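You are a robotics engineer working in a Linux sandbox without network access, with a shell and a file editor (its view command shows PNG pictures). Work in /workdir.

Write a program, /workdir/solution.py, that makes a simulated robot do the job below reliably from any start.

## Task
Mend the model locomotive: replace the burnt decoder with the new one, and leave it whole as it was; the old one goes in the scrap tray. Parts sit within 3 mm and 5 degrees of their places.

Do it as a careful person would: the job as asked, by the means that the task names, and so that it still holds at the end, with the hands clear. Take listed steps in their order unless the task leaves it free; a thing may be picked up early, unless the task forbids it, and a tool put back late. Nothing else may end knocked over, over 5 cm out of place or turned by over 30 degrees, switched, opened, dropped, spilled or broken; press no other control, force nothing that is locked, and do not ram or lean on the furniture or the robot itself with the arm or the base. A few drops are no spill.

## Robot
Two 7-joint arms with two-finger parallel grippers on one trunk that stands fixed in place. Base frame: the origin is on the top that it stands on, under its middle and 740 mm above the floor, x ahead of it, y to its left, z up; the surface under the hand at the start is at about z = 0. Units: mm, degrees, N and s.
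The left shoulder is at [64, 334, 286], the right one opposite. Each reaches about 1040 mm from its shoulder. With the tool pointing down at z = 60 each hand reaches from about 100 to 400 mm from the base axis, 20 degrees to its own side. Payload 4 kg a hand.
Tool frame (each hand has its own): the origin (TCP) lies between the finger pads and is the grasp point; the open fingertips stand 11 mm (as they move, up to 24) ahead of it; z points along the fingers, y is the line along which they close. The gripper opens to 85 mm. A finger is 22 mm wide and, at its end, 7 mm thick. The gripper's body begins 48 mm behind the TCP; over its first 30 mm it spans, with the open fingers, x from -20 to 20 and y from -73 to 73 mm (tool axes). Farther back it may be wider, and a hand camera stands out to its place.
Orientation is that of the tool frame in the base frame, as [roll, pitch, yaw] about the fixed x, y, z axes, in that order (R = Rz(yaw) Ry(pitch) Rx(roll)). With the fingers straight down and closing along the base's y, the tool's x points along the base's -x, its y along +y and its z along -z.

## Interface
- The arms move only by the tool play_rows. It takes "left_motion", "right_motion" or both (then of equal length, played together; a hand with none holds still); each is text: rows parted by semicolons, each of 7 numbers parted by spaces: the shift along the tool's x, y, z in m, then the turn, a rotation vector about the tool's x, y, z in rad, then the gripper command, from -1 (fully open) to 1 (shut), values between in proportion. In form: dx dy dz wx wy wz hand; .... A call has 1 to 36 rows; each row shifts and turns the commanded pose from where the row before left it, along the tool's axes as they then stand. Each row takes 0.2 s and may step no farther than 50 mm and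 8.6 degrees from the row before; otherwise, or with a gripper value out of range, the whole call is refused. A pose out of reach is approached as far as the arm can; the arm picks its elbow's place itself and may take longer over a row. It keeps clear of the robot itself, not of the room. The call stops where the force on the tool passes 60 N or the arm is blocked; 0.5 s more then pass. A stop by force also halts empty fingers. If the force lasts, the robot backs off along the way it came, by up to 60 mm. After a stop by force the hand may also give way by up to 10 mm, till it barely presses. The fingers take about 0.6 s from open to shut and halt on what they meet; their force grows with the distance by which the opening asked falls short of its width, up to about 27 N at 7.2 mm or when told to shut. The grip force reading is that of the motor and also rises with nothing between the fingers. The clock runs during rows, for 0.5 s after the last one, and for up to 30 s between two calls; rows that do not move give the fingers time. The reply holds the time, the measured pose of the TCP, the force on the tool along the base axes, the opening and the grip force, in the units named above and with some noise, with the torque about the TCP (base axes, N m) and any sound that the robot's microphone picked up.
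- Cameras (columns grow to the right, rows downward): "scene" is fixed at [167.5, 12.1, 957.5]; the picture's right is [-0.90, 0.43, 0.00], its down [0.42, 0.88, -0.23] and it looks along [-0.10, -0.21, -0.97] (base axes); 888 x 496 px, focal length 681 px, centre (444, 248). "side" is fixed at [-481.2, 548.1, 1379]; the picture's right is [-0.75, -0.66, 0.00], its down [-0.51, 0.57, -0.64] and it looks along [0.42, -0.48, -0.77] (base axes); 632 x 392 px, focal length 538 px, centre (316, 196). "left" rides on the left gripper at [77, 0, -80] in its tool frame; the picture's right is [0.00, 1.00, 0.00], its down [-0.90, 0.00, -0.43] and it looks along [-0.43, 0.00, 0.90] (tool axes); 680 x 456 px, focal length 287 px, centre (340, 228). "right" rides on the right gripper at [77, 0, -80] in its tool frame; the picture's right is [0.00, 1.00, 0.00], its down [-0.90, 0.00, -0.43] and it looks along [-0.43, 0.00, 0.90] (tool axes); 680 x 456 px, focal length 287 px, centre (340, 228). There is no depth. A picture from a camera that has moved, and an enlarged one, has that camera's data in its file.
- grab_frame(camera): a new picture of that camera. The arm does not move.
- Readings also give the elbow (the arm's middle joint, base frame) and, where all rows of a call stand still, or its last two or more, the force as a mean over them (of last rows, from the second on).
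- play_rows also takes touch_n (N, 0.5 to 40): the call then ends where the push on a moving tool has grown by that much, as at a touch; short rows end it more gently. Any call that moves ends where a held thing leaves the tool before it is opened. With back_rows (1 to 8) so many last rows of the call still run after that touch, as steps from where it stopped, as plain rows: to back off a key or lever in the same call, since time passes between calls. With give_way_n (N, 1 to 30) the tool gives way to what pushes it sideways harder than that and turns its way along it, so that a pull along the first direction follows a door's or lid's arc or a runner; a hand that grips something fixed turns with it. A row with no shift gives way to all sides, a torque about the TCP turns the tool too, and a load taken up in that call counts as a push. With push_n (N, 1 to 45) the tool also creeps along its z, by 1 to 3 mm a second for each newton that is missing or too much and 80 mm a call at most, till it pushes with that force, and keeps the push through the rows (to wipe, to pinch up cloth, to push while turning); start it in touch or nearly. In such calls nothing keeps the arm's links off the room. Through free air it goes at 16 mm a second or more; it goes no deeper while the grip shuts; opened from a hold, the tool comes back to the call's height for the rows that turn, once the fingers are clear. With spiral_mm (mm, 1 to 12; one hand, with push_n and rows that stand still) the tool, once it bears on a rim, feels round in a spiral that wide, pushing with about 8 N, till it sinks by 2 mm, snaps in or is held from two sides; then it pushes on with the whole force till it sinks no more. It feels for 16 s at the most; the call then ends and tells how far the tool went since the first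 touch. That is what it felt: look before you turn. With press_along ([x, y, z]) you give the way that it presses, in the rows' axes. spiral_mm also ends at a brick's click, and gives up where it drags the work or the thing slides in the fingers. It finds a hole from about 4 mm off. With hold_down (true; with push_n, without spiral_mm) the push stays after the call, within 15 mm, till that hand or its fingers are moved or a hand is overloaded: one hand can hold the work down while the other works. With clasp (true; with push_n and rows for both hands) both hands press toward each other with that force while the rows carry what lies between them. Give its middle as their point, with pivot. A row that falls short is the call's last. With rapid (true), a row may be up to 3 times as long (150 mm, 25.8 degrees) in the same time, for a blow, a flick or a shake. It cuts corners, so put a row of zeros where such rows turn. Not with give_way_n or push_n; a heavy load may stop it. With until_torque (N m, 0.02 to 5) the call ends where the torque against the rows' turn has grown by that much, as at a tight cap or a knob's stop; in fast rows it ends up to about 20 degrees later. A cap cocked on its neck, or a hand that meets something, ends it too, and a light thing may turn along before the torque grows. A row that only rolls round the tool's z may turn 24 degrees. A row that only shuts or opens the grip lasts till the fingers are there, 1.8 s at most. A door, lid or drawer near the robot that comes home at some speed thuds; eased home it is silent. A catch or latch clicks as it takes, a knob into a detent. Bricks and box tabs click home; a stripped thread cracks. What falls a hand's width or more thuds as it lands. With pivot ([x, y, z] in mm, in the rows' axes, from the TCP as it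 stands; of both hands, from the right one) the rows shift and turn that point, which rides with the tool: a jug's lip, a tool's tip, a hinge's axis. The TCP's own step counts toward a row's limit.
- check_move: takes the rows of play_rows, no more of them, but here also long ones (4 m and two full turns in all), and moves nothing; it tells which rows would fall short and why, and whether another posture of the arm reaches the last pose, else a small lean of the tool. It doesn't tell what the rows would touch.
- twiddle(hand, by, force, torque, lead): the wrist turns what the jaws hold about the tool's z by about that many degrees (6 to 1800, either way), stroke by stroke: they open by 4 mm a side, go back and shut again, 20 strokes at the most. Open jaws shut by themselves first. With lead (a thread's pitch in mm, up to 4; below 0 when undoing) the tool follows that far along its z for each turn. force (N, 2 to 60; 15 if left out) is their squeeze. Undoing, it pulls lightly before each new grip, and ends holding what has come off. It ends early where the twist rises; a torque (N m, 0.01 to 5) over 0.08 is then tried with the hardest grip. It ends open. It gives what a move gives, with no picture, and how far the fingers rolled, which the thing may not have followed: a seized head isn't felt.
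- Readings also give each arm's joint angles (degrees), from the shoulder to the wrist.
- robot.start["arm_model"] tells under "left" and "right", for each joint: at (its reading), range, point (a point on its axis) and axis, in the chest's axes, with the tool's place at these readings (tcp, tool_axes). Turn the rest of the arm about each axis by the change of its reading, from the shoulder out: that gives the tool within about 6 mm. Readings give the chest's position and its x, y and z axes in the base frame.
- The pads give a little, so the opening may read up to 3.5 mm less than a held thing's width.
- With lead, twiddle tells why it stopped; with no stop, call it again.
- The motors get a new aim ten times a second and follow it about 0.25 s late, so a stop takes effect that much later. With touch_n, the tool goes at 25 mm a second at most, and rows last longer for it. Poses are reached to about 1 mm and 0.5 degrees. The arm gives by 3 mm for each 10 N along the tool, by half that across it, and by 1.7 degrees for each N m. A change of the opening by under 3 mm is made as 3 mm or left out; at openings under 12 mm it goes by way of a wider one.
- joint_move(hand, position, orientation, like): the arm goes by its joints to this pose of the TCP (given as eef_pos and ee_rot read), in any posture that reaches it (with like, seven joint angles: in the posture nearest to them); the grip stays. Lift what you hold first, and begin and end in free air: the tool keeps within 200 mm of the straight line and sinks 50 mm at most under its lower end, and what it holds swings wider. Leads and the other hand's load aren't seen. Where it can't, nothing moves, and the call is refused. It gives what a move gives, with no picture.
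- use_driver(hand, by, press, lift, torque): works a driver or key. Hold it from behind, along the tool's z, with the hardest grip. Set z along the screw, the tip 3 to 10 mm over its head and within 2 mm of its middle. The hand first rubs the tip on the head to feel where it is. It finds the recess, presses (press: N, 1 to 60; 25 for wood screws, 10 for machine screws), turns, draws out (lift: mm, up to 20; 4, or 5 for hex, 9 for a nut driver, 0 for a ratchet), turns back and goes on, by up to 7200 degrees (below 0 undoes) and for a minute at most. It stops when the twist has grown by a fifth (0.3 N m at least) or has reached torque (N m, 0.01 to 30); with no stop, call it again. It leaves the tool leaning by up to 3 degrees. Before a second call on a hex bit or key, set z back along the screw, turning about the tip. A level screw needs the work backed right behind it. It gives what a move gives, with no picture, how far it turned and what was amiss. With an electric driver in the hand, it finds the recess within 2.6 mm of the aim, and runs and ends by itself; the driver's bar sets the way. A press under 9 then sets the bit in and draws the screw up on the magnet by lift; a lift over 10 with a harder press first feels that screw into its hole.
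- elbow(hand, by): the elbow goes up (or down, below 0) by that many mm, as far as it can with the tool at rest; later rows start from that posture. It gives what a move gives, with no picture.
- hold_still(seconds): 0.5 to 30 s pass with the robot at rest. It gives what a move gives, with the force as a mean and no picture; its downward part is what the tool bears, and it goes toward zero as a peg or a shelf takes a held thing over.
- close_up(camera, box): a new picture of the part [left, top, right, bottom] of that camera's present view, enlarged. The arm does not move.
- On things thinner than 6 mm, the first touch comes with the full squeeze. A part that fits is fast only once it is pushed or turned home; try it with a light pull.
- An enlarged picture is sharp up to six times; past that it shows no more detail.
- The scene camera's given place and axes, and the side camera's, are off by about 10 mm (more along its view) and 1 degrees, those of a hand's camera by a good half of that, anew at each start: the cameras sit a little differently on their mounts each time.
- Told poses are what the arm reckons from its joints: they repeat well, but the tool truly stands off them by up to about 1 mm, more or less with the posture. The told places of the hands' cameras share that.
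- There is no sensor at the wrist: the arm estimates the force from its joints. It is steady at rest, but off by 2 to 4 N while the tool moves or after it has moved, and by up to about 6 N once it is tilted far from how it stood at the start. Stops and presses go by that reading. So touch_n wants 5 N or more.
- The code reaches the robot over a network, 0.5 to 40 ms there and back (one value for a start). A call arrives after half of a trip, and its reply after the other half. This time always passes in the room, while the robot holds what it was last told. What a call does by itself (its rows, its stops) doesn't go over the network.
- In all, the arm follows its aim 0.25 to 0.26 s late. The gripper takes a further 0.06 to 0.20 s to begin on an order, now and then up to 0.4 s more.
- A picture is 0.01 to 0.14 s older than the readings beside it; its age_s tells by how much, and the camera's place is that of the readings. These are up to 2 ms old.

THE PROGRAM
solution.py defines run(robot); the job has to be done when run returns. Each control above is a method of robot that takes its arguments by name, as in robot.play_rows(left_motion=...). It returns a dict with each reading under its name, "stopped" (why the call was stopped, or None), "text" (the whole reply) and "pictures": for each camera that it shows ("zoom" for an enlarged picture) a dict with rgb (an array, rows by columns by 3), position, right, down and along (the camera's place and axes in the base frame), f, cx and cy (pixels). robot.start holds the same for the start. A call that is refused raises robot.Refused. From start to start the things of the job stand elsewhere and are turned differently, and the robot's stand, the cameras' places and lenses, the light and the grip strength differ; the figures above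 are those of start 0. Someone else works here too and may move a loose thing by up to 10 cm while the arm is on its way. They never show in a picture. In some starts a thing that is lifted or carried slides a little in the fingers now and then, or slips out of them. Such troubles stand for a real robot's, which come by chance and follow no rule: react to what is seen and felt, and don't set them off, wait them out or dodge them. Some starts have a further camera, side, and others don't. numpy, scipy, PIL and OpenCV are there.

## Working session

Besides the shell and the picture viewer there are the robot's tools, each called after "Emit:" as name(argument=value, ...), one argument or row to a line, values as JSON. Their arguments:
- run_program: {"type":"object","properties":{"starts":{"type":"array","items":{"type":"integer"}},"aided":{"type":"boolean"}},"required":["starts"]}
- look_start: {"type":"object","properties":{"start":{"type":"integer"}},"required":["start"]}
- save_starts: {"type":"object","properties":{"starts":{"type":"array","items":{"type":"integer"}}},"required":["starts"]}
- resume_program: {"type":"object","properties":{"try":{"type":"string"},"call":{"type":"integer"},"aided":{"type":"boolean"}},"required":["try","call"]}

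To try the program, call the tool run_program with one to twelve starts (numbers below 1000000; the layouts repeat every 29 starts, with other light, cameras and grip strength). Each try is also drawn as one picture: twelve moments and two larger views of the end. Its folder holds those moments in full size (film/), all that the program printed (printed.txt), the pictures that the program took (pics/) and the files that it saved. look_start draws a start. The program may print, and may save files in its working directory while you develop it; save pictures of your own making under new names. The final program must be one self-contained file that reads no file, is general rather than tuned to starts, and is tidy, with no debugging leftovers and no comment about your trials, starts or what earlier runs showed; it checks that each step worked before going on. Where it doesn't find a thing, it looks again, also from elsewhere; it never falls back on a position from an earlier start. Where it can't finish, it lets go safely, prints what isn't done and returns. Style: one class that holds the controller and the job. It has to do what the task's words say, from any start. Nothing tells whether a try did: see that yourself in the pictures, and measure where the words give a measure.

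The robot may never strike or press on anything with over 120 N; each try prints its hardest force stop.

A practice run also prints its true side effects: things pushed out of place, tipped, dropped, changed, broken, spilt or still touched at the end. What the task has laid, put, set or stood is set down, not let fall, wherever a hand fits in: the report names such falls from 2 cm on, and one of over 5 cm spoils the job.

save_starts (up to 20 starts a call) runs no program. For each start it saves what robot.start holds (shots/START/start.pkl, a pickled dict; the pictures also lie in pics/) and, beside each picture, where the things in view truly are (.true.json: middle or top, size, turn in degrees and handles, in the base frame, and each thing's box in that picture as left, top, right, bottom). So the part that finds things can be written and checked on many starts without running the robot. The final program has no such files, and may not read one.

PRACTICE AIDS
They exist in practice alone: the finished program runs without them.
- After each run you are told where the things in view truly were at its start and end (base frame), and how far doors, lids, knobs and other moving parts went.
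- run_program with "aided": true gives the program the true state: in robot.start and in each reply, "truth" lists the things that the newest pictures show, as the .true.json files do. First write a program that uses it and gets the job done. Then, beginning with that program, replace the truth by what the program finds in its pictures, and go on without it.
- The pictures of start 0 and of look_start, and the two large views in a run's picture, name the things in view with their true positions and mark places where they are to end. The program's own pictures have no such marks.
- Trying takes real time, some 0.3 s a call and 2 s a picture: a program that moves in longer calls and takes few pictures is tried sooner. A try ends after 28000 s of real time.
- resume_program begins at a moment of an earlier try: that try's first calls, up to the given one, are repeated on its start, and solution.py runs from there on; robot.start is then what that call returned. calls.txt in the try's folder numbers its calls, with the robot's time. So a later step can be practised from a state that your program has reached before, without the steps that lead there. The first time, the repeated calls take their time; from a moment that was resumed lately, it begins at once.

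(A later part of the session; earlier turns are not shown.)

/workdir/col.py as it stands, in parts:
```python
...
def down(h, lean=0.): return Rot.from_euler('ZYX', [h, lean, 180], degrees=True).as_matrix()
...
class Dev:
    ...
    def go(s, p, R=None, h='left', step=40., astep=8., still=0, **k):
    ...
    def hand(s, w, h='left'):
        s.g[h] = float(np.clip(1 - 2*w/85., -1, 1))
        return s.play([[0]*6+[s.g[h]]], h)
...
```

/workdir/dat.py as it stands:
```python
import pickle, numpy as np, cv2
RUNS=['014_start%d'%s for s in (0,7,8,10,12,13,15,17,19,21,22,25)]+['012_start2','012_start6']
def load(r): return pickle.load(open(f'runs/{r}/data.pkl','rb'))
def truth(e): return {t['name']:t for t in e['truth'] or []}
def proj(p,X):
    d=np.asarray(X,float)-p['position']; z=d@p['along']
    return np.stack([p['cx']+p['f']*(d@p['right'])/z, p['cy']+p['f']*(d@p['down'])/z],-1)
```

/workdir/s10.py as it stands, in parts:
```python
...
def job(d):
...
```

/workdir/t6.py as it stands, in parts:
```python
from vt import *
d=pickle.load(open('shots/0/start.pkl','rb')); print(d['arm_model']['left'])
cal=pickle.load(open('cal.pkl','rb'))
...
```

View /workdir/v/t.png

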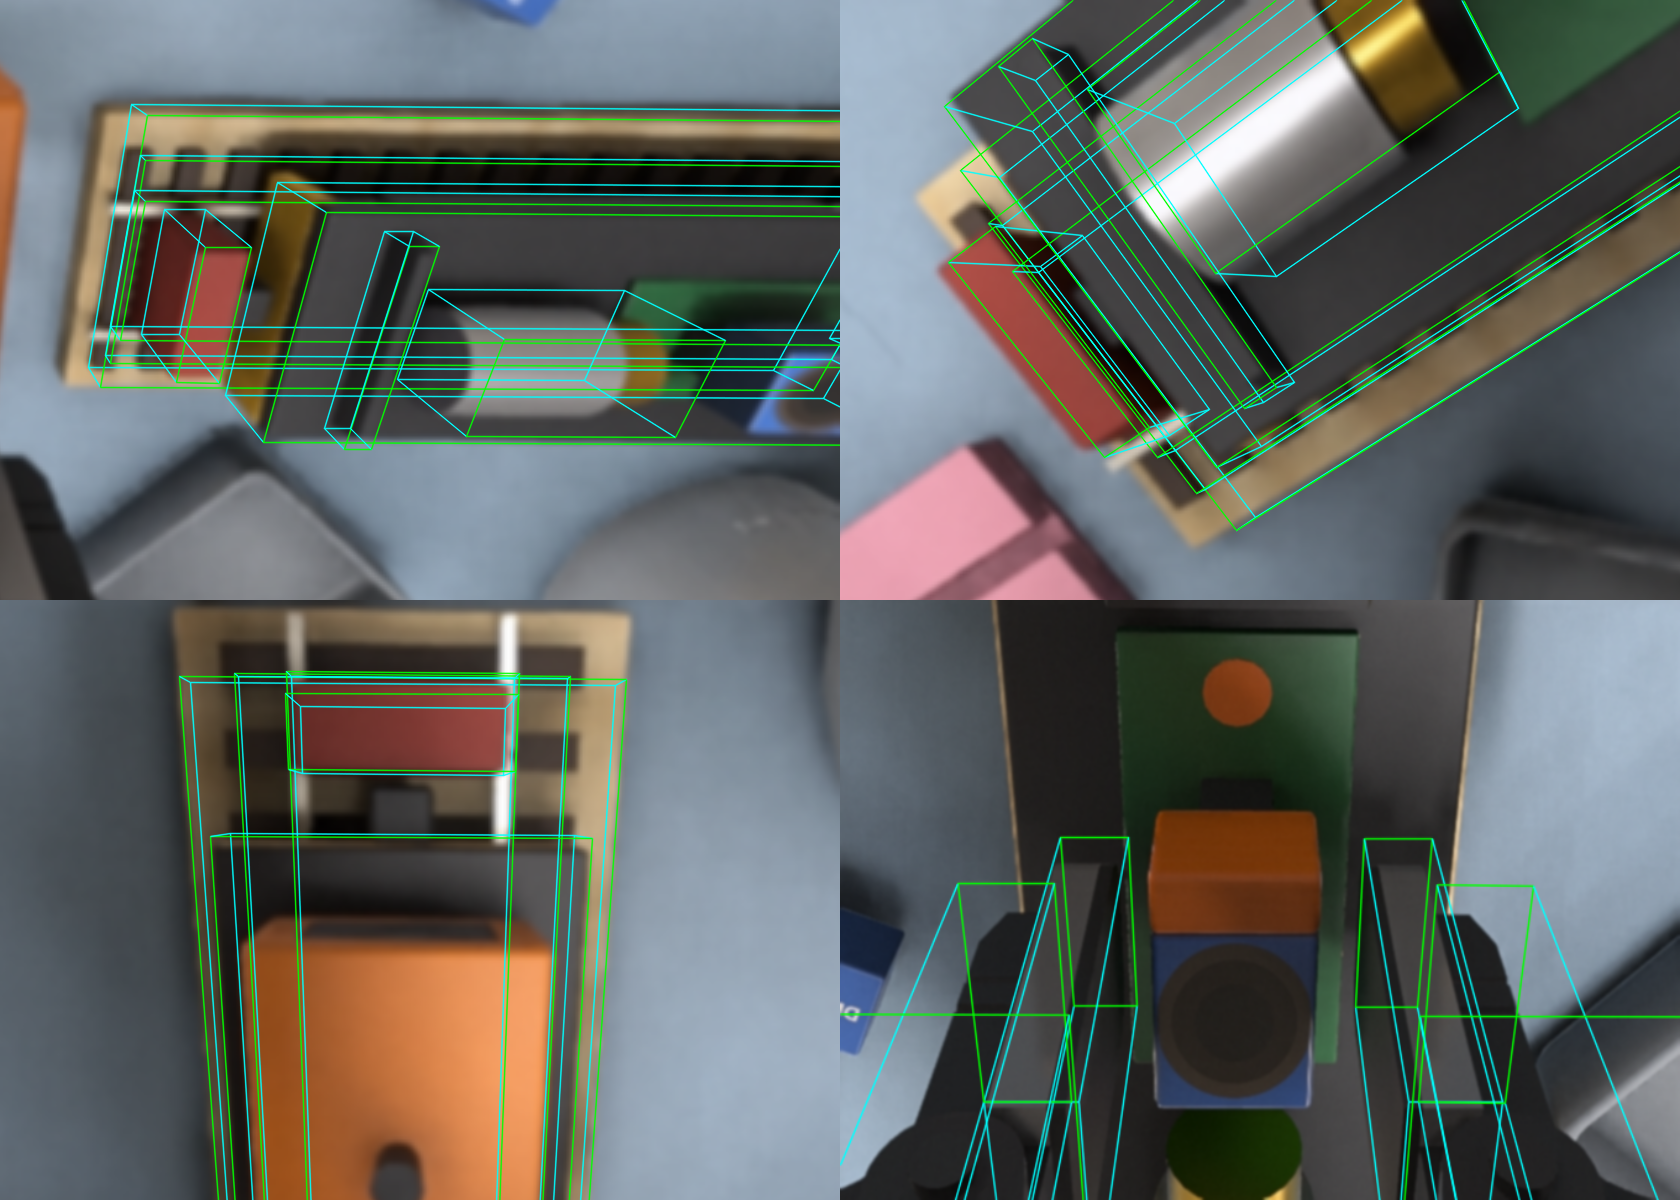

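```bash
cd /workdir && cat > sol.py <<'E'
"""Mends the model locomotive: shell off, burnt decoder into the scrap tray, new decoder in, shell on again.

The left arm does the work and finds everything with its hand camera, by fitting box models of the things to the
pictures. Poses are 4 x 4 matrices in the base frame; units are mm, degrees and N.
"""
from itertools import product
from types import SimpleNamespace as Bag

import cv2
import numpy as np
from numpy.linalg import inv, norm
from scipy.spatial.transform import Rotation

UP = np.array([0., 0., 1.])


# Geometry

def unit(v):
    return v / (norm(v, axis=-1, keepdims=True) + 1e-12)


def wrap(angle):
    return (angle + 180) % 360 - 180


def turn(axes, degrees):
    return Rotation.from_euler(axes, degrees, degrees=True).as_matrix()


def pose(position=(0, 0, 0), rotation=np.eye(3)):
    T = np.eye(4)
    T[:3, :3], T[:3, 3] = rotation, position
    return T


def facing(heading, lean=0):
    """The tool pointing down, its camera side toward heading, and leaning to that side."""
    return turn('ZYX', [heading, lean, 180])


def apply(T, points):
    return np.asarray(points, float) @ T[:3, :3].T + T[:3, 3]


def raised(T, height):
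    return pose(height * UP) @ T


def nudged(T, step, axes=np.eye(3)):
    """T shifted (mm) and turned (degrees) about its own origin, along the given axes."""
    rotation = Rotation.from_rotvec(axes @ step[3:], degrees=True).as_matrix()
    return pose(T[:3, 3] + axes @ step[:3], rotation @ T[:3, :3])


def apart(a, b):
    """Distance and angle between two poses."""
    return norm(a[:3, 3] - b[:3, 3]), np.degrees(Rotation.from_matrix(a[:3, :3].T @ b[:3, :3]).magnitude())


def slant(direction):
    """Angle between a unit vector and straight up."""
    return np.degrees(np.arccos(np.clip(direction[2], -1, 1)))


def boxes(*ranges):
    return np.array([np.transpose(r) for r in ranges], float)


def corners(some_boxes):
    return np.array([point for box in some_boxes for point in product(*box.T)])


def box_distance(some_boxes, points):
    """Distance from each point to the nearest box; below 0 inside."""
    out = abs(points[:, None] - some_boxes.mean(1)) - (some_boxes[:, 1] - some_boxes[:, 0]) / 2
    return (norm(out.clip(0), axis=2) + out.max(2).clip(max=0)).min(1)


def ray_hits(some_boxes, eye, rays):
    """How far each ray goes to each box; infinite where it misses."""
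    ends = (some_boxes - eye) / (rays[:, None, None] + 1e-12)
    near, far = ends.min(2).max(2), ends.max(2).min(2)
    return np.where((near <= far) & (near > 0), near, np.inf)


def project(view, T, points):
    """Pixels and depths of points whose frame has the pose T in the camera's."""
    local = apply(T, points)
    depth = np.maximum(local[..., 2], 1)
    return view.centre + view.f * local[..., :2] / depth[..., None], depth


def sample(image, pixels):
    return cv2.remap(image, pixels.astype(np.float32), None, cv2.INTER_LINEAR, borderMode=cv2.BORDER_REPLICATE)


# The things and the hand

def model(parts, mark, rests):
    """A thing made of boxes (colour, x range, y range, z range, edge radius; a flat disc has None for it).

    mark is the part by whose colour it is spotted, rests the ways in which it may lie (roll, pitch). The model
    lists points along all edges, each with the normals of the two faces that meet there.
    """
    solid = boxes(*[part[1:4] for part in parts])
    spacing = max(1, np.ptp(solid[0], axis=0).max() / 30)
    rows = []
    for index, (box, (*_, radius)) in enumerate(zip(solid, parts)):
        middle, size = box.mean(0), box[1] - box[0]
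        if radius is None:
            spokes = [turn('z', angle)[:, 0] for angle in range(0, 360, 10)]
            rows += [[*middle + size * (spoke + UP) / 2, *UP, *spoke, 0, index] for spoke in spokes]
            continue
        for axis, a, b in product(range(3), (-1, 1), (-1, 1)):
            along, first, second = np.roll(np.eye(3), -axis, 0) * [[1], [a], [b]]
            length = max(0, size[axis] - 2 * radius - 1)
            count = int(length / spacing) + 1
            for place in length * ((np.arange(count) + .5) / count - .5):
                rows.append([*middle + size * (first + second) / 2 + place * along, *first, *second, radius, index])
    rows = np.array(rows)
    return Bag(colours=[part[0] for part in parts], boxes=solid, corners=corners(solid), mark=mark,
               rests=[turn('xy', rest) for rest in rests], points=rows[:, :3], first=rows[:, 3:6],
               second=rows[:, 6:9], radius=rows[:, 9:10], part=rows[:, 10].astype(int))


# Shell and chassis share one frame: the middle of the deck, x toward the nose. A decoder's x points to its orange end.
DECK = 51
HOME = pose([20.1, 0, 13.35])
PIN_LENGTH = 7
DECODER_PARTS = [('blue', (-14.9, 8), (-8.9, 8.9), (-2.8, 9.9), 0), ('orange', (8, 14.95), (-9, 9), (-2.9, 10.5), 1),
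                 ('gold', (-12, 0), (-1.5, 1.5), (-10, -2.8), .5), ('gold', (5.4, 10.8), (-1.5, 1.5), (-10, -2.8), .5)]
DECODER_RESTS = [(0, 0), (90, 0), (-90, 0), (180, 0), (0, 90), (0, -90), (42, 0), (-42, 0)]
MODELS = {
    'shell': model([('orange', (-19.5, 65.15), (-19, 19), (0, 37.5), 1.5),
                    ('orange', (-65.3, -19.5), (-27, 27), (0, 54.6), 1),
                    ('grey', (-65.65, -19.2), (-27.9, 27.9), (54.6, 57), .5),
                    ('grey', (35.2, 41.3), (-3.05, 3.05), (37.5, 50.7), 2),
                    ('grey', (65.15, 65.45), (-12.2, 12.2), (7, 32.8), 0)], 0, [(0, 0), (90, 0), (-90, 0)]),
    'chassis': model([('green', (-8, 52), (-14, 14), (1.7, 1.9), 0),
                      ('orange', (41, 49), (-4, 4), (1.9, 2.4), None)], 0, [(0, 0)]),
    'new decoder': model(DECODER_PARTS, 1, DECODER_RESTS),
    'burnt decoder': model(DECODER_PARTS + [('grey', (-10.5, 3.7), (-7.1, 7.1), (9.9, 10), 8)], 1, DECODER_RESTS),
}
SOLIDS = {name: thing.boxes for name, thing in MODELS.items()} | {
    'chassis': boxes([(-116, 116), (-38, 38), (-51, -40)], [(-108, 108), (-28, 28), (-40, -36)],
                     [(-116, 116), (-19, 19), (-40, -32)], [(-97, 97), (-18, 18), (-32, -7)],
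                     [(-76, 76), (-28, 28), (-32, 0)], [(-8, 52), (-14, 14), (0, 2)], [(5, 34), (-4.5, 4.5), (0, 10)],
                     [(-50, -20), (-11, 11), (0, 22)], [(-20, -9), (-8, 8), (0, 20)],
                     [(57, 63), (-16, 16), (0, 8)], [(-63, -57), (-24, 24), (0, 8)]),
    'tray': boxes([(-42, 42), (-37, 37), (0, 4)], [(-43, -38), (-38, 38), (0, 22)], [(38, 43), (-38, 38), (0, 22)],
                  [(-43, 43), (-38, -33), (0, 22)], [(-43, 43), (33, 38), (0, 22)]),
    'pad': boxes([(-30, 30), (-22, 22), (0, 12)]),
    'leaflet': boxes([(0, 100), (-212, 212), (0, 297)]),
}
LEAFLET_SLOPE = pose(rotation=turn('y', 26.8))

# What flat things look like from above: patches of (colour, height, x range, y range, weight), and yaws to try.
TEMPLATES = {
    'tray': ([('grey', 14, (-42, 42), (-37, 37), 2.9), ('grey', 14, (-52, 52), (-47, 47), -2.9)], range(0, 180, 3)),
    'pad': ([('pink', 10, (-30, 30), (-22, 22), 2.1), ('pink', 10, (-40, 40), (-32, 32), -2.1)], range(0, 180, 2)),
    'leaflet': ([('paper', 2, (1, 7), (-210, 210), .6), ('table', 0, (-7, -1), (-210, 210), .6),
                 ('paper', 2, (1, 7), (214, 240), -.1), ('paper', 2, (1, 7), (-240, -214), -.1)], range(-45, 46)),
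}

# Colours by their red-blue (a) and green (b) shares, once the picture is balanced on the table.
TABLE_COLOUR = np.array([.29, .337, .374])
COLOURS = {
    'orange': lambda a, b: (a > .19) & (b < .1 * a) & (b > -.55 * a),
    'gold': lambda a, b: (a > .15) & (b > .33 * a) & (b < 2 * a),
    'blue': lambda a, b: (a < -.06) & (b < .02) & (a + 2 * b < -.15) & (b > a),
    'green': lambda a, b: (b > .06) & (b > 2 * abs(a + .02)),
    'pink': lambda a, b: (a > .04) & (b < -.08) & (b < -1.1 * a),
    'grey': lambda a, b: (abs(a + .03) < .032) & (abs(b) < .04),
    'paper': lambda a, b: (abs(a - .035) < .04) & (abs(b) < .06),
    'table': lambda a, b: (abs(a + .095) < .033) & (abs(b - .015) < .035),
}

# The table in front of the robot in cells, and the places from which the left hand overlooks it.
CELL = 2
GRID = np.stack(np.meshgrid(np.arange(-40, 540, CELL), np.arange(-540, 180, CELL)), -1).astype(float)
OVERLOOKS = [pose(place, facing(heading, lean)) for place, heading, lean in [
    ((200, -150, 400), 180, 0), ((170, -150, 380), 270, 0), ((170, -100, 380), 360, 0), ((130, -130, 330), 200, -10),
    ((200, -270, 300), 250, 0), ((220, 0, 330), 330, -10), ((200, -240, 300), 360, 0)]]
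RIGHT_REST = pose((330, -450, 460), facing(180))


def finger_length(width):
    """How far the fingertips stand ahead of the TCP at this opening."""
    return .92 * np.sqrt(57.15 ** 2 - (width / 2 - 4.9) ** 2) - 28.6


def finger_boxes(width):
    """What the fingers may hide from the hand camera."""
    half, tip = width / 2, finger_length(width)
    one = boxes([(-11.5, 11.5), (half - .3, half + 7.5), (tip - 38, tip + .5)],
                [(-14, 14), (half + 6, half + 16), (tip - 55, tip - 11)], [(-20, 20), (half, 73), (-80, tip - 37)])
    return np.concatenate([one, np.sort(one * [1, -1, 1], axis=1)])


def hand_spheres(width):
    """The hand, its camera and the wrist as spheres (x, y, z, radius) in the tool frame."""
    half, tip = width / 2, finger_length(width)
    finger = [(x, half + y, tip - z, 0) for x, y, z in product(np.linspace(-11, 11, 7), (0, 7.5), (0, 5, 12, 20, 30))]
    finger += [(x, half + y, tip - z, r) for x in (-7, 7) for y, z, r in ((7, 17, 7), (10, 30, 8), (10, 46, 13), (26, 52, 10))]
    finger += [(x, y, z, 14) for x in (-7, 7) for y, z in ((55 + width / 14, -63 - width / 4), (45 + width / 5, -50), (20, -62))]
    body = [(0, 0, z, 50) for z in range(-98, -340, -30)] + [(77, 0, -85, 30), (50, 0, -100, 30), (45, 0, -185, 50)]
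    return np.concatenate([finger, np.multiply(finger, [1, -1, 1, 1]), body])


def resting(thing, rotation, spot, floor):
    """The pose of a thing that lies so turned on a floor of that height."""
    return pose([*spot[:2], floor - (thing.corners @ rotation[2]).min()], rotation)


class Mender:
    """The controller and the job. A step that goes wrong raises RuntimeError and is begun again from a fresh look."""

    def __init__(self, robot):
        self.robot = robot
        self.reading = robot.start
        self.aim = {hand: self.tool(hand) for hand in ('left', 'right')}
        self.opening = {'left': 85, 'right': 85}
        self.shoulder = np.array(robot.start['arm_model']['left']['point'][0][:2])
        self.sounds = ''
        self.camera_in_tool = inv(self.tool()) @ self.told_camera(robot.start['pictures']['left'])
        self.mount_error = np.zeros(6)
        self.balance = None
        self.overviews = []
        self.places = {}
        self.held = None
        self.failed_grasps = []

    # Moving

    def tool(self, hand='left'):
        return pose(self.reading[hand + '_eef_pos'], turn('xyz', self.reading[hand + '_ee_rot']))

    def width(self):
        return self.reading['left_gripper_width']

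    def twist(self, T):
        """The heading, counted from the middle of the left wrist's range, and the heading of that middle."""
        middle = np.degrees(np.arctan2(*(T[:2, 3] - self.shoulder)[::-1])) - 5
        return wrap(np.degrees(np.arctan2(T[1, 1], T[0, 1])) + 90 - middle), middle

    def glide(self, start, goal, step, angle):
        """Poses on the straight way to the goal, turning the way round that the wrist allows."""
        first, last = sum(self.twist(start)), sum(self.twist(goal))
        begin = turn('z', -first) @ start[:3, :3]
        tilt = Rotation.from_matrix(begin.T @ turn('z', -last) @ goal[:3, :3]).as_rotvec(degrees=True)
        count = int(max(apart(start, goal)[0] / step, (abs(last - first) + norm(tilt)) / angle)) + 1
        return [pose(start[:3, 3] + share * (goal - start)[:3, 3], turn('z', first + share * (last - first)) @ begin
                     @ Rotation.from_rotvec(share * tilt, degrees=True).as_matrix())
                for share in np.arange(1, count + 1) / count]

    def rows(self, poses, hand='left'):
        steps = [inv(a) @ b for a, b in zip([self.aim[hand]] + poses, poses)]
        return '; '.join(' '.join('%.7f' % value for value in (
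            *step[:3, 3] / 1000, *Rotation.from_matrix(step[:3, :3]).as_rotvec(), 1 - self.opening[hand] / 42.5))
            for step in steps)

    def play(self, poses, hand='left', **options):
        """Takes the hand through the poses. Tells whether a touch that was asked for ended that early."""
        for first in range(0, len(poses), 36):
            batch = poses[first:first + 36]
            self.reading = self.robot.play_rows(**{hand + '_motion': self.rows(batch, hand)}, **options)
            self.aim[hand] = batch[-1]
            text, stopped = self.reading['text'], self.reading['stopped']
            self.sounds += ' '.join(line for line in text.split('\n') if 'heard' in line)
            if stopped or 'out of reach' in text:
                self.aim[hand] = self.tool(hand)
                if 'as much as was asked' in text:
                    return True
                raise RuntimeError(stopped or 'a pose was out of reach')
        return False

    def move(self, *stops, step=40, angle=8, still=0, hand='left', **options):
        poses = [self.aim[hand]]
        for stop in stops:
            if max(apart(poses[-1], stop)) > .01:
                poses += self.glide(poses[-1], stop, step, angle)
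        return self.play(poses[1:] + poses[-1:] * still, hand, **options)

    def settle(self, goal):
        """Brings the measured pose of the tool to a goal close by, in free air."""
        self.move(goal, step=5, angle=2, still=2)
        for _ in range(3):
            if max(apart(self.tool(), goal)) < .3:
                break
            self.move(goal @ inv(self.tool()) @ goal, still=2)
            self.aim['left'] = goal

    def set_jaws(self, opening):
        if opening != self.opening['left']:
            self.opening['left'] = opening
            self.play([self.aim['left']])

    # Keeping clear

    def distance(self, points, skip=()):
        """How far each point is from the table and the known things."""
        gaps = [box_distance(SOLIDS[name], apply(inv(place), points)) for name, place in self.places.items() if name not in skip]
        return np.min([points[:, 2]] + gaps, axis=0)

    def clearance(self, T, width, skip=()):
        spheres = hand_spheres(width)
        return np.min(self.distance(apply(T, spheres[:, :3]), skip) - spheres[:, 3])

    def route(self, start, goal):
        """Up, across and down to the goal, no higher than it takes to keep clear even if the load sags."""
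        for height in range(90, 420, 15):
            ends = [raised(T, max(0, height - T[2, 3])) for T in (start, goal)]
            for T in [ends[0]] + self.glide(*ends, 15, 10):
                gap = self.clearance(T, self.width())
                if self.held:
                    points = apply(T @ self.held.grip, MODELS[self.held.name].points[::7])
                    gap = min(gap, self.distance(points - np.ptp(points[:, 2]).clip(max=60) / 2 * UP).min())
                if gap < 12:
                    break
            else:
                return ends + [goal]
        raise RuntimeError('there is no clear way')

    def reaches(self, *stops):
        """Whether the arm can go to these poses in turn."""
        if any(abs(self.twist(stop)[0]) > 168 for stop in stops):
            return False
        poses = [self.aim['left']]
        try:
            for stop in stops:
                for corner in self.route(poses[-1], stop):
                    poses += self.glide(poses[-1], corner, 300, 70)
            return 'every row is in reach' in self.robot.check_move(left_motion=self.rows(poses[1:]))['text']
        except (RuntimeError, self.robot.Refused):
            return False

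    def travel(self, goal):
        self.move(*self.route(self.aim['left'], goal), step=25 if self.held else 40, angle=6 if self.held else 8, still=2)

    # Pictures

    @staticmethod
    def told_camera(picture):
        return pose(picture['position'], np.transpose([picture[axis] for axis in ('right', 'down', 'along')]))

    def camera(self, view, error=None):
        return view.told @ nudged(np.eye(4), self.mount_error if error is None else error)

    def view(self, picture):
        return Bag(rgb=cv2.GaussianBlur(picture['rgb'].astype(np.float32), (0, 0), 1), f=picture['f'],
                   centre=np.array([picture['cx'], picture['cy']]) - .5, size=np.array(picture['rgb'].shape[1::-1]),
                   told=self.told_camera(picture), tool=self.tool(), fingers=finger_boxes(self.width()), masks={})

    def look(self, points=None, margin=6):
        """A picture from the left hand, enlarged round the points if some are given."""
        if points is not None:
            whole = self.view(self.robot.start['pictures']['left'])
            whole.told = self.tool() @ self.camera_in_tool
            pixels, depth = project(whole, inv(self.camera(whole)), points)
            zoom = np.min(whole.size / (np.ptp(pixels, axis=0) + 2 * margin * whole.f / depth.mean()))
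            if zoom > 1.05:
                half = whole.size / min(zoom, 5) / 2
                middle = np.clip((pixels.min(0) + pixels.max(0)) / 2, half, whole.size - half)
                box = [int(round(value)) for value in (*middle - half, *middle + half)]
                return self.view(self.robot.close_up(camera='left', box=box)['pictures']['zoom'])
        return self.view(self.robot.grab_frame(camera='left')['pictures']['left'])

    def balance_colours(self, view):
        """Takes the commonest colour on the table near the robot for the table's, and so learns the colour cast."""
        ground = np.insert(GRID[70:300:2, 40:150:2], 2, 0, axis=2)
        colours = sample(view.rgb, project(view, inv(self.camera(view)), ground)[0]).reshape(-1, 3) + 1
        colours /= colours.sum(1, keepdims=True)
        commonest = max(colours[::20], key=lambda colour: np.sum(norm(colours - colour, axis=1) < .012))
        self.balance = np.float32(TABLE_COLOUR / colours[norm(colours - commonest, axis=1) < .015].mean(0))

    def mask(self, view, colour):
        if colour not in view.masks:
            red, green, blue = np.moveaxis(view.rgb * self.balance, -1, 0)
            total = red + green + blue + 10
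            view.masks[colour] = np.float32(COLOURS[colour]((red - blue) / total, (2 * green - red - blue) / total))
        return view.masks[colour]

    def render(self, thing, T, view, pixels):
        """Which part of the thing each pixel shows: -1 for none, -2 where a finger is in the way or the picture ends."""
        rays = np.c_[(pixels - view.centre) / view.f, np.ones(len(pixels))]
        camera = self.camera(view)
        seen, own = inv(T) @ camera, inv(view.tool) @ camera
        reach = ray_hits(thing.boxes, seen[:3, 3], rays @ seen[:3, :3].T)
        fingers = ray_hits(view.fingers, own[:3, 3], rays @ own[:3, :3].T).min(1)
        part = np.where(np.isfinite(reach.min(1)), reach.argmin(1), -1)
        part[(fingers < reach.min(1)) | np.any((pixels < 3) | (pixels > view.size - 4), axis=1)] = -2
        return part

    def likeness(self, thing, T, views, count=22):
        """Overlap (0 to 1) of the thing's colours at that pose with those in the two views that show it best."""
        scores = []
        for view in views:
            outline = project(view, inv(self.camera(view)) @ T, thing.corners)[0].clip(0, view.size)
            spread = (np.arange(count ** 2)[:, None] * [.7548777, .5698403] % 1 - .5) * 1.4 + .5
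            pixels = outline.min(0) + np.ptp(outline, axis=0) * spread
            part = self.render(thing, T, view, pixels)
            shown = np.array(thing.colours + ['', ''])[part]
            both = either = 0
            for colour in set(thing.colours) - {'grey'}:
                seen = (sample(self.mask(view, colour), pixels[None])[0] > .5) & (part > -2) & (shown != 'grey')
                weight = 1 if colour == 'blue' else 2
                both += weight * np.sum(seen & (shown == colour))
                either += weight * np.sum(seen | (shown == colour))
            scores.append(both / (either + count / 2))
        return np.mean(sorted(scores)[-2:])

    def climb(self, thing, T, views, steps, axes=np.eye(3)):
        """Improves the likeness by ever smaller steps (mm and degrees) along the axes."""
        best = self.likeness(thing, T, views, 36)
        for scale in (1, .5, .25):
            for _ in range(8):
                before = best
                for step in [sign * scale * row for row in np.diag(steps) if row.any() for sign in (1, -1)]:
                    trial = nudged(T, step, axes)
                    score = self.likeness(thing, trial, views, 36)
                    if score > best + .002:
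                        best, T = score, trial
                if best == before:
                    break
        return T

    def match_edges(self, thing, T, view, reach):
        """Pairs the thing's outline and colour borders with the edges in the picture that lie within reach (mm)."""
        local = inv(self.camera(view)) @ T
        sight = inv(local)[:3, 3] - thing.points
        front = [np.sum(normal * sight, 1) > 0 for normal in (thing.first, thing.second)]
        tangent, corner = np.cross(thing.first, thing.second), thing.first + thing.second
        outward = unit(np.cross(tangent, sight))
        outward *= np.sign(np.sum(outward * corner, 1))[:, None]
        inner, outer = (self.render(thing, T, view, project(view, local, thing.points + s * outward)[0]) for s in (-.7, .7))
        names = np.array(thing.colours + ['', ''])
        own = (inner == thing.part) | ((outer == thing.part) & front[0] & front[1])
        keep = np.flatnonzero(own & (front[0] | front[1]) & (np.minimum(inner, outer) > -2) & (names[inner] != names[outer]))
        if len(keep) < 5:
            return None
        points = (thing.points + (front[0] ^ front[1])[:, None] * thing.radius * (outward - corner))[keep]
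        pixels, depth = project(view, local, points)
        along = unit(project(view, local, points + tangent[keep])[0] - pixels)
        across = along[:, ::-1] * [1, -1]
        across *= np.sign(np.sum(across * (project(view, local, points + outward[keep])[0] - pixels), 1))[:, None]
        scale = np.median(depth) / view.f
        span = int(max(2, reach / scale)) + 5
        steps = np.arange(-span, span + 1)

        def profile(image):
            lines = pixels[:, None] + steps[:, None] * across[:, None]
            return sum(sample(image, lines + s * along[:, None]) for s in (-2, 0, 2)) / 3

        inside = sum((1. * (names[inner] == colour) - (names[outer] == colour))[keep, None] * profile(self.mask(view, colour))
                     for colour in set(thing.colours))
        border = cv2.filter2D(inside, -1, np.array([[1, 1, 1, 0, 0, 0, -1, -1, -1]]) / 3).clip(0, 1)
        slope = norm(np.gradient(profile(view.rgb), axis=1), axis=2)
        rows = np.arange(len(keep))
        best = np.argmax(np.sqrt(slope) * border * (1 - .3 * abs(steps) / span) * (abs(steps) <= span - 4), axis=1)
        found = (border[rows, best] > .4) & (slope[rows, best] > 1.5)
        best = best.clip(3, 2 * span - 3)
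        for _ in range(2):
            best += np.argmax([slope[rows, best + d] for d in (-1, 0, 1)], axis=0) - 1
        before, peak, after = (slope[rows, best + d] for d in (-1, 0, 1))
        shift = steps[best] + np.clip((before - after) / (2 * np.minimum(before + after - 2 * peak, -1e-6)), -.5, .5)
        return Bag(view=view, points=points[found], across=across[found], scale=scale, sought=len(keep),
                   pixels=(pixels + shift[:, None] * across)[found]) if found.any() else None

    def fit(self, thing, prior, slack, views, axes=np.eye(3), reaches=(3, 1.5, .8, .5), calibrate=False):
        """Refines a pose on the edges in the views; gives it with the share of the edges that then lie on the model.

        slack is how far the prior may be off, along and about the axes. With calibrate the error in the camera's
        mounting is found along with it.
        """
        free = 12 if calibrate else 6
        slack, x = np.r_[slack, 5, 5, 8, .6, .6, .6][:free], np.r_[np.zeros(6), self.mount_error]
        for reach in reaches:
            matches = [m for m in (self.match_edges(thing, nudged(prior, x[:6], axes), v, reach) for v in views) if m]
            if not matches:
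                return prior, 0
            noise = np.concatenate([np.full(len(m.points), np.hypot(.1, .7 * m.scale)) for m in matches])
            weight = np.concatenate([np.full(len(m.points), 50 / max(m.sought, 50)) for m in matches]) / noise ** 2

            def misses(x):
                T = nudged(prior, x[:6], axes)
                gaps = [project(m.view, inv(self.camera(m.view, x[6:])) @ T, m.points)[0] - m.pixels for m in matches]
                return np.concatenate([m.scale * np.sum(m.across * gap, 1) for m, gap in zip(matches, gaps)])

            for tolerance in (.6, .4, .25, .15):
                miss = misses(x)
                slopes = np.array([(misses(x + d) - miss) / .01 for d in .01 * np.eye(12)[:free]])
                trust = weight / (1 + (miss / (noise + tolerance * reach)) ** 2) ** 2
                x[:free] -= np.linalg.solve(slopes * trust @ slopes.T + np.diag(slack ** -2),
                                            slopes * trust @ miss + x[:free] / slack ** 2)
            self.mount_error = x[6:].copy()
        return nudged(prior, x[:6], axes), np.sum(abs(misses(x)) < 3 * noise) / sum(m.sought for m in matches)

    # Finding things

    def ground_map(self, views, colour, height):
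        """For each view and table cell whether that colour shows there at that height; NaN where it can't be seen."""
        layers = []
        for view in views:
            pixels = project(view, inv(self.camera(view)), np.insert(GRID, 2, height, axis=2))[0]
            visible = np.pad(np.ones(view.size[::-1] - 2, np.float32), 1)
            for box in view.fingers:
                outline = project(view, inv(self.camera(view)) @ view.tool, corners([box]))[0]
                cv2.fillConvexPoly(visible, cv2.convexHull(np.int32(outline.clip(-5000, 5000))), 0)
            layers.append(np.where(sample(visible, pixels) > .5, sample(self.mask(view, colour), pixels), np.nan))
        return np.array(layers)

    def find_flat(self, name, views, near=None):
        """Finds a thing that always stands on the table by its template; tells whether it did."""
        patches, yaws = TEMPLATES[name]
        maps = {}
        for colour, height, *_ in patches:
            layers = self.ground_map(views, colour, height)
            maps[colour] = np.float32(np.nansum(layers, 0) / np.isfinite(layers).sum(0).clip(1))
        size = int(max(norm(np.abs([xs, ys]).max(1)) for _, _, xs, ys, _ in patches) / CELL) + 2
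        offsets = CELL * (np.stack(np.mgrid[-size:size + 1, -size:size + 1][::-1], -1))
        allowed = 1 if near is None else norm(GRID - near[:2, 3], axis=2) < 130
        best, place = 0, None
        for yaw in yaws:
            local, score = offsets @ turn('z', yaw)[:2, :2], 0
            for colour, _, xs, ys, weight in patches:
                depth = np.minimum(local - [xs[0], ys[0]], [xs[1], ys[1]] - local).min(2)
                kernel = np.float32(np.clip(depth / CELL + .5, 0, 1))
                score += weight * cv2.filter2D(maps[colour], -1, kernel / kernel.sum(), borderType=cv2.BORDER_CONSTANT)
            cell = np.unravel_index(np.argmax(score * allowed), score.shape)
            if score[cell] > best:
                best, place = score[cell], pose([*GRID[cell], 0], turn('z', yaw))
        self.score = best
        if best > .5:
            self.places[name] = place @ LEAFLET_SLOPE if name == 'leaflet' else place
        return best > .5

    def spots(self, name, view):
        """Rays toward the patches in a picture that have the colour and size of the thing's mark."""
        thing, camera = MODELS[name], self.camera(view)
        size = np.prod(np.ptp(thing.boxes[thing.mark], axis=0).clip(5)) ** (1 / 3) * view.f / camera[2, 3]
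        mask = self.mask(view, thing.colours[thing.mark])
        blob = cv2.GaussianBlur(mask, (0, 0), size / 2) - cv2.GaussianBlur(mask, (0, 0), size * 1.2)
        peaks = np.argwhere((blob > .08) & (blob >= cv2.dilate(blob, np.ones((2 * int(size) + 1,) * 2))))
        rays = unit(np.c_[(peaks[:, ::-1] - view.centre) / view.f, np.ones(len(peaks))] @ camera[:3, :3].T)
        wanted = rays[:, 2] < -.4
        for other in {'leaflet', 'shell', 'new decoder', 'burnt decoder'} & set(self.places) - {name}:
            seen = inv(self.places[other])
            hits = ray_hits(SOLIDS[other] + [[-2], [2]], apply(seen, camera[:3, 3]), rays @ seen[:3, :3].T)
            wanted &= np.isinf(hits.min(1))
        return rays[wanted]

    def search(self, name, views):
        """The pose in which the thing best explains the views, with its likeness."""
        thing, guesses = MODELS[name], []
        mark = thing.boxes[thing.mark].mean(0)
        for view in views:
            eye = self.camera(view)[:3, 3]
            for ray, rest, floor in product(self.spots(name, view), thing.rests, (0, 12, DECK)):
                trials = []
                for yaw in range(0, 360, 24):
                    T = resting(thing, turn('z', yaw) @ rest, (0, 0), floor)
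                    T[:3, 3] += eye + ray * (apply(T, mark) - eye)[2] / ray[2] - apply(T, mark)
                    trials.append(T)
                T = max(trials, key=lambda T: self.likeness(thing, T, [view], 14))
                if np.all((T[:2, 3] > GRID[0, 0]) & (T[:2, 3] < GRID[-1, -1])):
                    guesses.append(T)
        guesses = sorted(guesses, key=lambda T: -self.likeness(thing, T, views))[:6]
        if name in self.places:
            guesses.append(self.places[name])
        best, place = 0, None
        stride = np.ptp(thing.corners) / 12
        for T in guesses:
            T = self.climb(thing, T, views, [stride, stride, stride, 0, 0, 8])
            for _ in range(2):
                T, share = self.fit(thing, T, [4, 4, 4, 3, 3, 6], views, reaches=(stride, stride / 2, .8))
            score = self.likeness(thing, T, views, 40) + share / 3
            if score > best:
                best, place = score, T
        self.score = best
        return place, self.likeness(thing, place, views) if best else 0

    def overlook(self, index):
        self.set_jaws(self.opening['left'] if self.held else 55)
        self.travel(OVERLOOKS[index])
        self.overviews = self.overviews[-4:] + [self.look()]

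    def hunt(self, name):
        """Looks over the table from one place after another till the thing shows."""
        self.places.pop(name, None)
        for index in range(len(OVERLOOKS)):
            self.overlook(index)
            views = self.overviews[-min(index + 1, 3):]
            if name in TEMPLATES:
                if self.find_flat(name, views):
                    return
            elif index:
                place, likeness = self.search(name, views)
                if likeness > .25:
                    self.places[name] = place
                    return
        raise RuntimeError('the %s is nowhere to be seen' % name)

    def views_of(self, name, headings=()):
        """Close pictures of where the thing should be, from two sides."""
        place, views, used = self.places[name], [], []
        points = apply(place, MODELS[name].corners)
        middle = np.r_[points.mean(0)[:2], points[:, 2].max()]
        now = sum(self.twist(self.aim['left']))
        self.set_jaws(55 if name == 'shell' else max(40, self.opening['left']))
        inward = unit(OVERLOOKS[0][:3, 3] - middle) * [1, 1, 0]
        for height, shift, swing in product((90, 140, 210), (0, 80, 200), (0, 45, -45, 90, -90, 135, -135, 180)):
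            T = pose(middle + height * UP + shift * inward, facing(now + swing))
            eye = (T @ self.camera_in_tool)[:3, 3]
            sight = np.linspace(middle + 8 * UP, eye, 30)
            pixel = apply(inv(T @ self.camera_in_tool), middle)
            if (all(unit(eye - middle) @ other < .9 for other in used) and -.6 < pixel[1] / pixel[2] < .2
                    and abs(pixel[0] / pixel[2]) < .8 and abs(self.twist(T)[0]) < 140 and self.clearance(T, 55) > 12
                    and self.distance(sight, {name}).min() > 5 and self.reaches(T)):
                self.travel(T)
                views.append(self.look(points, 20))
                used.append(unit(eye - middle))
                if len(views) == 2:
                    break
        return views

    def inspect(self, name):
        """Measures where the thing lies now, and looks for it anew if it has gone. Gives the pictures it used."""
        for attempt in range(3):
            if attempt or name not in self.places:
                self.hunt(name)
            views = self.views_of(name)
            place, likeness = self.search(name, views)
            if likeness > .45:
                self.places[name] = place
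                return views
        raise RuntimeError('the %s could not be made out' % name)

    def track(self, name, view=None):
        """Corrects the place of a thing from a close picture; it must be nearly where it was."""
        thing, prior = MODELS[name], self.places[name]
        view = view or self.look(apply(prior, thing.corners))
        place, share = self.fit(thing, prior, [2, 2, .6, .5, .5, 1.5], [view])
        if share < .3 or (name != 'chassis' and self.likeness(thing, place, [view]) < .45):
            raise RuntimeError('the %s is not where it was' % name)
        self.places[name] = place

    def track_chassis(self, views):
        """Measures the chassis by its circuit board. It rolls on the rails, so it may have gone some way along them."""
        thing, prior = MODELS['chassis'], self.places['chassis']
        place, share = self.fit(thing, prior, [3, 2, .5, .3, .3, 1], views, prior[:3, :3], (5, 3, 1.5, .8, .5))
        if share < .35:
            raise RuntimeError('the circuit board is not where it was')
        self.places['chassis'] = place

    def check_grip(self, view=None):
        """Measures how the load sits in the fingers, as it may have slid."""
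        held, thing, tool = self.held, MODELS[self.held.name], self.tool()
        if abs(self.width() - held.width) > 4:
            raise RuntimeError('the %s has left the fingers' % held.name)
        prior, axes = tool @ held.grip, tool[:3, :3]
        size = np.ptp(thing.corners)
        view = view or self.look(apply(prior, thing.corners), size / 3)
        place, share = self.fit(thing, prior, [1, 1, 1, .7, 1.5, .7], [view], axes, (1.5, .8, .5))
        best = self.likeness(thing, place, [view], 40) + share / 3
        if share < .6 or max(apart(place, prior)) > 1.5:
            for sag, tilt in product((0, size / 6), (0, -20, 20)):
                T = self.climb(thing, nudged(raised(prior, -sag), [0, 0, 0, 0, tilt, 0], axes), [view], [size / 12, 0, size / 12, 0, 8, 0], axes)
                for _ in range(2):
                    T, share = self.fit(thing, T, [5, 1, 5, .7, 8, .7], [view], axes)
                score = self.likeness(thing, T, [view], 40) + share / 3
                if score > best:
                    best, place = score, T
        self.score = best
        if best < .55:
            raise RuntimeError('the %s does not sit in the fingers as it should' % held.name)
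        held.grip = inv(tool) @ place

    def free_spots(self, name, rest, floor=0):
        """Poses on bare table for the thing, those first that have room round them and lie near the hand."""
        thing = MODELS[name]
        bare = np.nan_to_num(self.ground_map(self.overviews, 'table', 0)).max(0) > .5
        bare = cv2.medianBlur(np.uint8(bare), 3) | cv2.morphologyEx(np.uint8(bare), cv2.MORPH_CLOSE, np.ones((2, 2)))
        cells = np.insert(GRID, 2, 10, axis=2)
        gaps = self.distance(cells.reshape(-1, 3) + 0, {name}).reshape(bare.shape)
        room = CELL * cv2.distanceTransform(np.pad(bare & (gaps > 9.9), 1)[1:-1, 1:-1], cv2.DIST_L2, 5)
        spots = GRID[::4, ::4].reshape(-1, 2)
        shunned = [self.places[other][:2, 3] for other in ('new decoder',) if other in self.places and other != name]
        choices = []
        for yaw in range(0, 360, 15):
            rotation = turn('z', yaw) @ rest
            outline = spots[:, None] + (thing.points[::len(thing.points) // 80] @ rotation.T)[:, :2]
            gap = sample(room, (outline - GRID[0, 0]) / CELL).min(1)
            cost = norm(spots - self.aim['left'][:2, 3], axis=1) / 15 - gap.clip(max=25)
            for other in shunned:
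                cost += (90 - norm(outline - other, axis=2).min(1)).clip(0) / 3
            choices += [(cost[i], resting(thing, rotation, spots[i], floor)) for i in np.argsort(cost + 1e3 * (gap < 5))[:40:4] if gap[i] >= 5]
        return [place for _, place in sorted(choices, key=lambda choice: choice[0] + abs(self.twist(choice[1] @ pose(rotation=facing(0)))[0]) / 40)]

    # Handling

    def suits(self, tool, width, opening, skip=()):
        """Whether the hand fits in at that pose, both shut on the thing and open."""
        return (slant(-tool[:3, 2]) < 55 and abs(self.twist(tool)[0]) < 168
                and min(self.clearance(tool, w, skip) for w in (width, opening)) > 1.2)

    def decoder_grasps(self, name, place):
        """The ways to take a decoder that lies so, the easiest first."""
        grasps = []
        for (heading, width), lean in product(((0, 18), (180, 18), (90, 30), (270, 30)), range(-180, 180, 15)):
            rotation = facing(heading, lean)
            tool = place @ pose(3.5 * UP - rotation[:, 2] * (finger_length(width) - 5), rotation)
            if slant(-tool[:3, 2]) > 55 or abs(tool[2, 1]) > .45 or any(max(apart(tool, T)) < 12 for T in self.failed_grasps):
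                continue
            for lift, spare in product((0, 2, 4), (12, 7)):
                if self.suits(raised(tool, lift), width, width + spare, {name}):
                    gap = self.clearance(raised(tool, lift), width + spare, {name})
                    cost = slant(-tool[:3, 2]) / 10 + 10 * abs(tool[2, 1]) + lift + (12 - spare) / 3 + max(0, 5 - gap)
                    grasps.append(Bag(grip=inv(raised(tool, lift)) @ place, width=width, opening=width + spare, cost=cost))
                    break
        return sorted(grasps, key=lambda grasp: grasp.cost)

    def pick(self, name, grasp):
        """Takes the thing, looking once more just above it and with the fingers round it."""
        self.set_jaws(grasp.opening)
        goal = self.places[name] @ inv(grasp.grip)
        away = unit(UP - goal[2, 1] * goal[:3, 1]) * np.ptp(MODELS[name].corners[:, 2]) * .9
        self.travel(pose(away) @ goal)
        self.track(name)
        goal = self.places[name] @ inv(grasp.grip)
        self.settle(pose(away) @ goal)
        if self.move(goal, step=4, still=2, touch_n=7):
            self.failed_grasps.append(goal)
            raise RuntimeError('the fingers met something beside the %s' % name)
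        self.track(name)
        self.settle(self.places[name] @ inv(grasp.grip))
        self.set_jaws(0)
        if abs(self.width() - grasp.width) > 3:
            self.set_jaws(grasp.opening)
            raise RuntimeError('the fingers did not close on the %s' % name)
        grip = inv(self.tool()) @ self.places.pop(name)
        self.held = Bag(name=name, grip=grip, width=grasp.width, opening=grasp.opening)

    def lift(self, height):
        self.move(raised(self.aim['left'], height), step=10, still=2)
        self.check_grip()

    def release(self):
        """Opens the fingers and draws the hand up off the thing."""
        held, self.held = self.held, None
        self.places[held.name] = self.tool() @ held.grip
        self.set_jaws(held.opening)
        self.move(raised(self.aim['left'], 45), step=10)

    def first_fit(self, grasp, places, via=()):
        """The first of the places where a thing that is held so can be set down."""
        tools = (place @ inv(grasp.grip) for place in places)
        tools = [tool for tool in tools if self.suits(tool, grasp.width, grasp.opening, {grasp.name})][:14]
        return next((tool @ grasp.grip for tool in tools if self.reaches(*via, tool)), None)

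    def set_down(self, places):
        """Carries the load to the first of the places that suits, lowers it gently and lets go."""
        for _ in range(3):
            place = self.first_fit(self.held, places())
            if place is None:
                raise RuntimeError('there is no room for the %s' % self.held.name)
            tool = place @ inv(self.held.grip)
            self.travel(raised(tool, 35))
            self.check_grip()
            if max(apart(place @ inv(self.held.grip), tool)) < 4:
                break
        tool = place @ inv(self.held.grip)
        self.settle(raised(tool, 30))
        if self.move(raised(tool, 3), step=4, still=1, touch_n=6) or self.move(raised(tool, -.7), step=1, still=1, touch_n=6):
            self.check_grip()
            if (self.tool() @ self.held.grip - place)[2, 3] > 5:
                self.move(raised(self.aim['left'], 40), step=10)
                raise RuntimeError('something is in the way of the %s' % self.held.name)
        self.release()

    def holding(self, name):
        return self.held is not None and self.held.name == name

    def seated(self, name, home):
        distance, angle = apart(self.places[name], self.places['chassis'] @ home)
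        return distance < 1.8 and angle < 3.5

    # The job

    def survey(self):
        """Puts the right arm out of the way, finds the things and calibrates the hand camera on the shell."""
        self.move(RIGHT_REST, hand='right')
        self.reading = self.robot.elbow(hand='right', by=150)
        for index in range(3):
            self.overlook(index)
        self.balance_colours(self.overviews[0])
        self.find_flat('leaflet', self.overviews)
        place, likeness = self.search('shell', self.overviews)
        if likeness > .5:
            self.places['shell'] = place
        else:
            self.hunt('shell')
        place = self.places['shell']
        yaw = np.degrees(np.arctan2(place[1, 0], place[0, 0]))
        place = self.places['shell'] = pose([*place[:2, 3], DECK], turn('z', yaw))
        views = []
        for swing, height in ((80, 135), (-80, 135), (0, 100)):
            self.travel(pose(apply(place, [0, 0, height]), facing(yaw + swing)))
            views.append(self.look(apply(place, MODELS['shell'].corners), 18))
        slack = [10, 10, .3, .2, .2, 3]
        place, _ = self.fit(MODELS['shell'], place, slack, self.overviews[:3] + views, reaches=(12, 8, 5, 3), calibrate=True)
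        place = pose([*place[:2, 3], DECK], turn('z', np.degrees(np.arctan2(place[1, 0], place[0, 0]))))
        place, share = self.fit(MODELS['shell'], place, slack, views, calibrate=True)
        if share < .5:
            raise RuntimeError('the shell does not show clearly enough to calibrate the camera')
        self.places['shell'] = self.places['chassis'] = place
        self.find_flat('leaflet', self.overviews)
        self.find_flat('pad', self.overviews)
        if not self.find_flat('tray', self.overviews):
            self.hunt('tray')
        place, likeness = self.search('new decoder', self.overviews)
        if likeness > .25:
            self.places['new decoder'] = place
        else:
            self.hunt('new decoder')

    def take_shell(self, headings):
        for heading, lean in product(headings, (0, 10, -10, 20)):
            grasp = Bag(grip=inv(pose([3, 0, 28], facing(heading, lean))), width=38, opening=54)
            tool = self.places['shell'] @ inv(grasp.grip)
            if self.suits(tool, 38, 54, {'shell'}) and self.reaches(tool):
                return self.pick('shell', grasp)
        raise RuntimeError('the shell lies so that the hand cannot take it')

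    def remove_shell(self):
        if not self.holding('shell'):
            if 'shell' not in self.places or not self.seated('shell', np.eye(4)):
                self.inspect('shell')
            if self.places['shell'][2, 3] < 8 and slant(self.places['shell'][:3, 2]) < 10:
                return
            self.take_shell((0, 180))
            self.move(raised(self.aim['left'], 9), step=1.5)
            self.places['burnt decoder'] = self.places['chassis'] @ HOME
            self.lift(55)
        self.set_down(lambda: self.free_spots('shell', np.eye(3)))

    def in_tray(self):
        middle = apply(inv(self.places['tray']), self.places['burnt decoder'][:3, 3])
        return abs(middle[0]) < 36 and abs(middle[1]) < 31 and middle[2] < 24

    def tray_places(self):
        thing, tray = MODELS['burnt decoder'], self.places['tray']
        places = [resting(thing, tray[:3, :3] @ turn('z', yaw) @ rest, apply(tray, [x, y, 0]), 4)
                  for rest, yaw, x, y in product(thing.rests[:6], range(0, 360, 30), (0, -12, 12), (0, -10, 10))]

        def cost(place):
            tool = place @ inv(self.held.grip)
            return slant(-tool[:3, 2]) / 3 + norm((place - tray)[:2, 3]) / 2 + apart(tool, self.aim['left'])[1] / 30

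        return sorted(places, key=cost)[:150]

    def scrap_burnt_decoder(self):
        name = 'burnt decoder'
        if not self.holding(name):
            views = self.inspect(name)
            if self.in_tray():
                return
            if apart(self.places[name], self.places['chassis'] @ HOME)[0] < 6:
                self.track_chassis(views)
            if self.seated(name, HOME):
                self.places[name] = self.places['chassis'] @ HOME
                self.pick(name, Bag(grip=inv(pose([0, 0, 21.5], facing(0))), width=18, opening=29))
                # A straight pull would lift the chassis off the rails, so the decoder is rocked loose first.
                pivot = pose([0, 0, 26])
                self.move(self.aim['left'] @ pivot @ pose(rotation=turn('y', -9)) @ inv(pivot), angle=1.5)
                self.move(pose(self.places['chassis'][:3, 0] + 8 * UP) @ self.aim['left'], step=.7)
            else:
                grasps = self.decoder_grasps(name, self.places[name])
                grasp = next((g for g in grasps if self.reaches(self.places[name] @ inv(g.grip))), None)
                if grasp is None:
                    raise RuntimeError('the burnt decoder lies so that the hand cannot take it')
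                self.pick(name, grasp)
            self.lift(25)
        for height in (110, 45):
            place = self.first_fit(self.held, self.tray_places())
            if place is not None:
                self.travel(raised(place @ inv(self.held.grip), height))
            if place is None or not self.find_flat('tray', [self.look()], self.places['tray']):
                self.hunt('tray')
        self.set_down(self.tray_places)
        views = self.inspect(name)
        if not self.in_tray():
            raise RuntimeError('the burnt decoder is not in the tray')

    def can_plug(self, grasp, via=()):
        """Whether a decoder that is held so can be plugged in, with the dot in the camera's view."""
        tool = self.places['chassis'] @ HOME @ inv(grasp.grip)
        return (grasp.grip[0, 0] > .65 and grasp.grip[1, 1] < -.95 and self.suits(tool, 18, 26, {'new decoder'})
                and self.reaches(*via, tool))

    def regrasp_places(self, upright):
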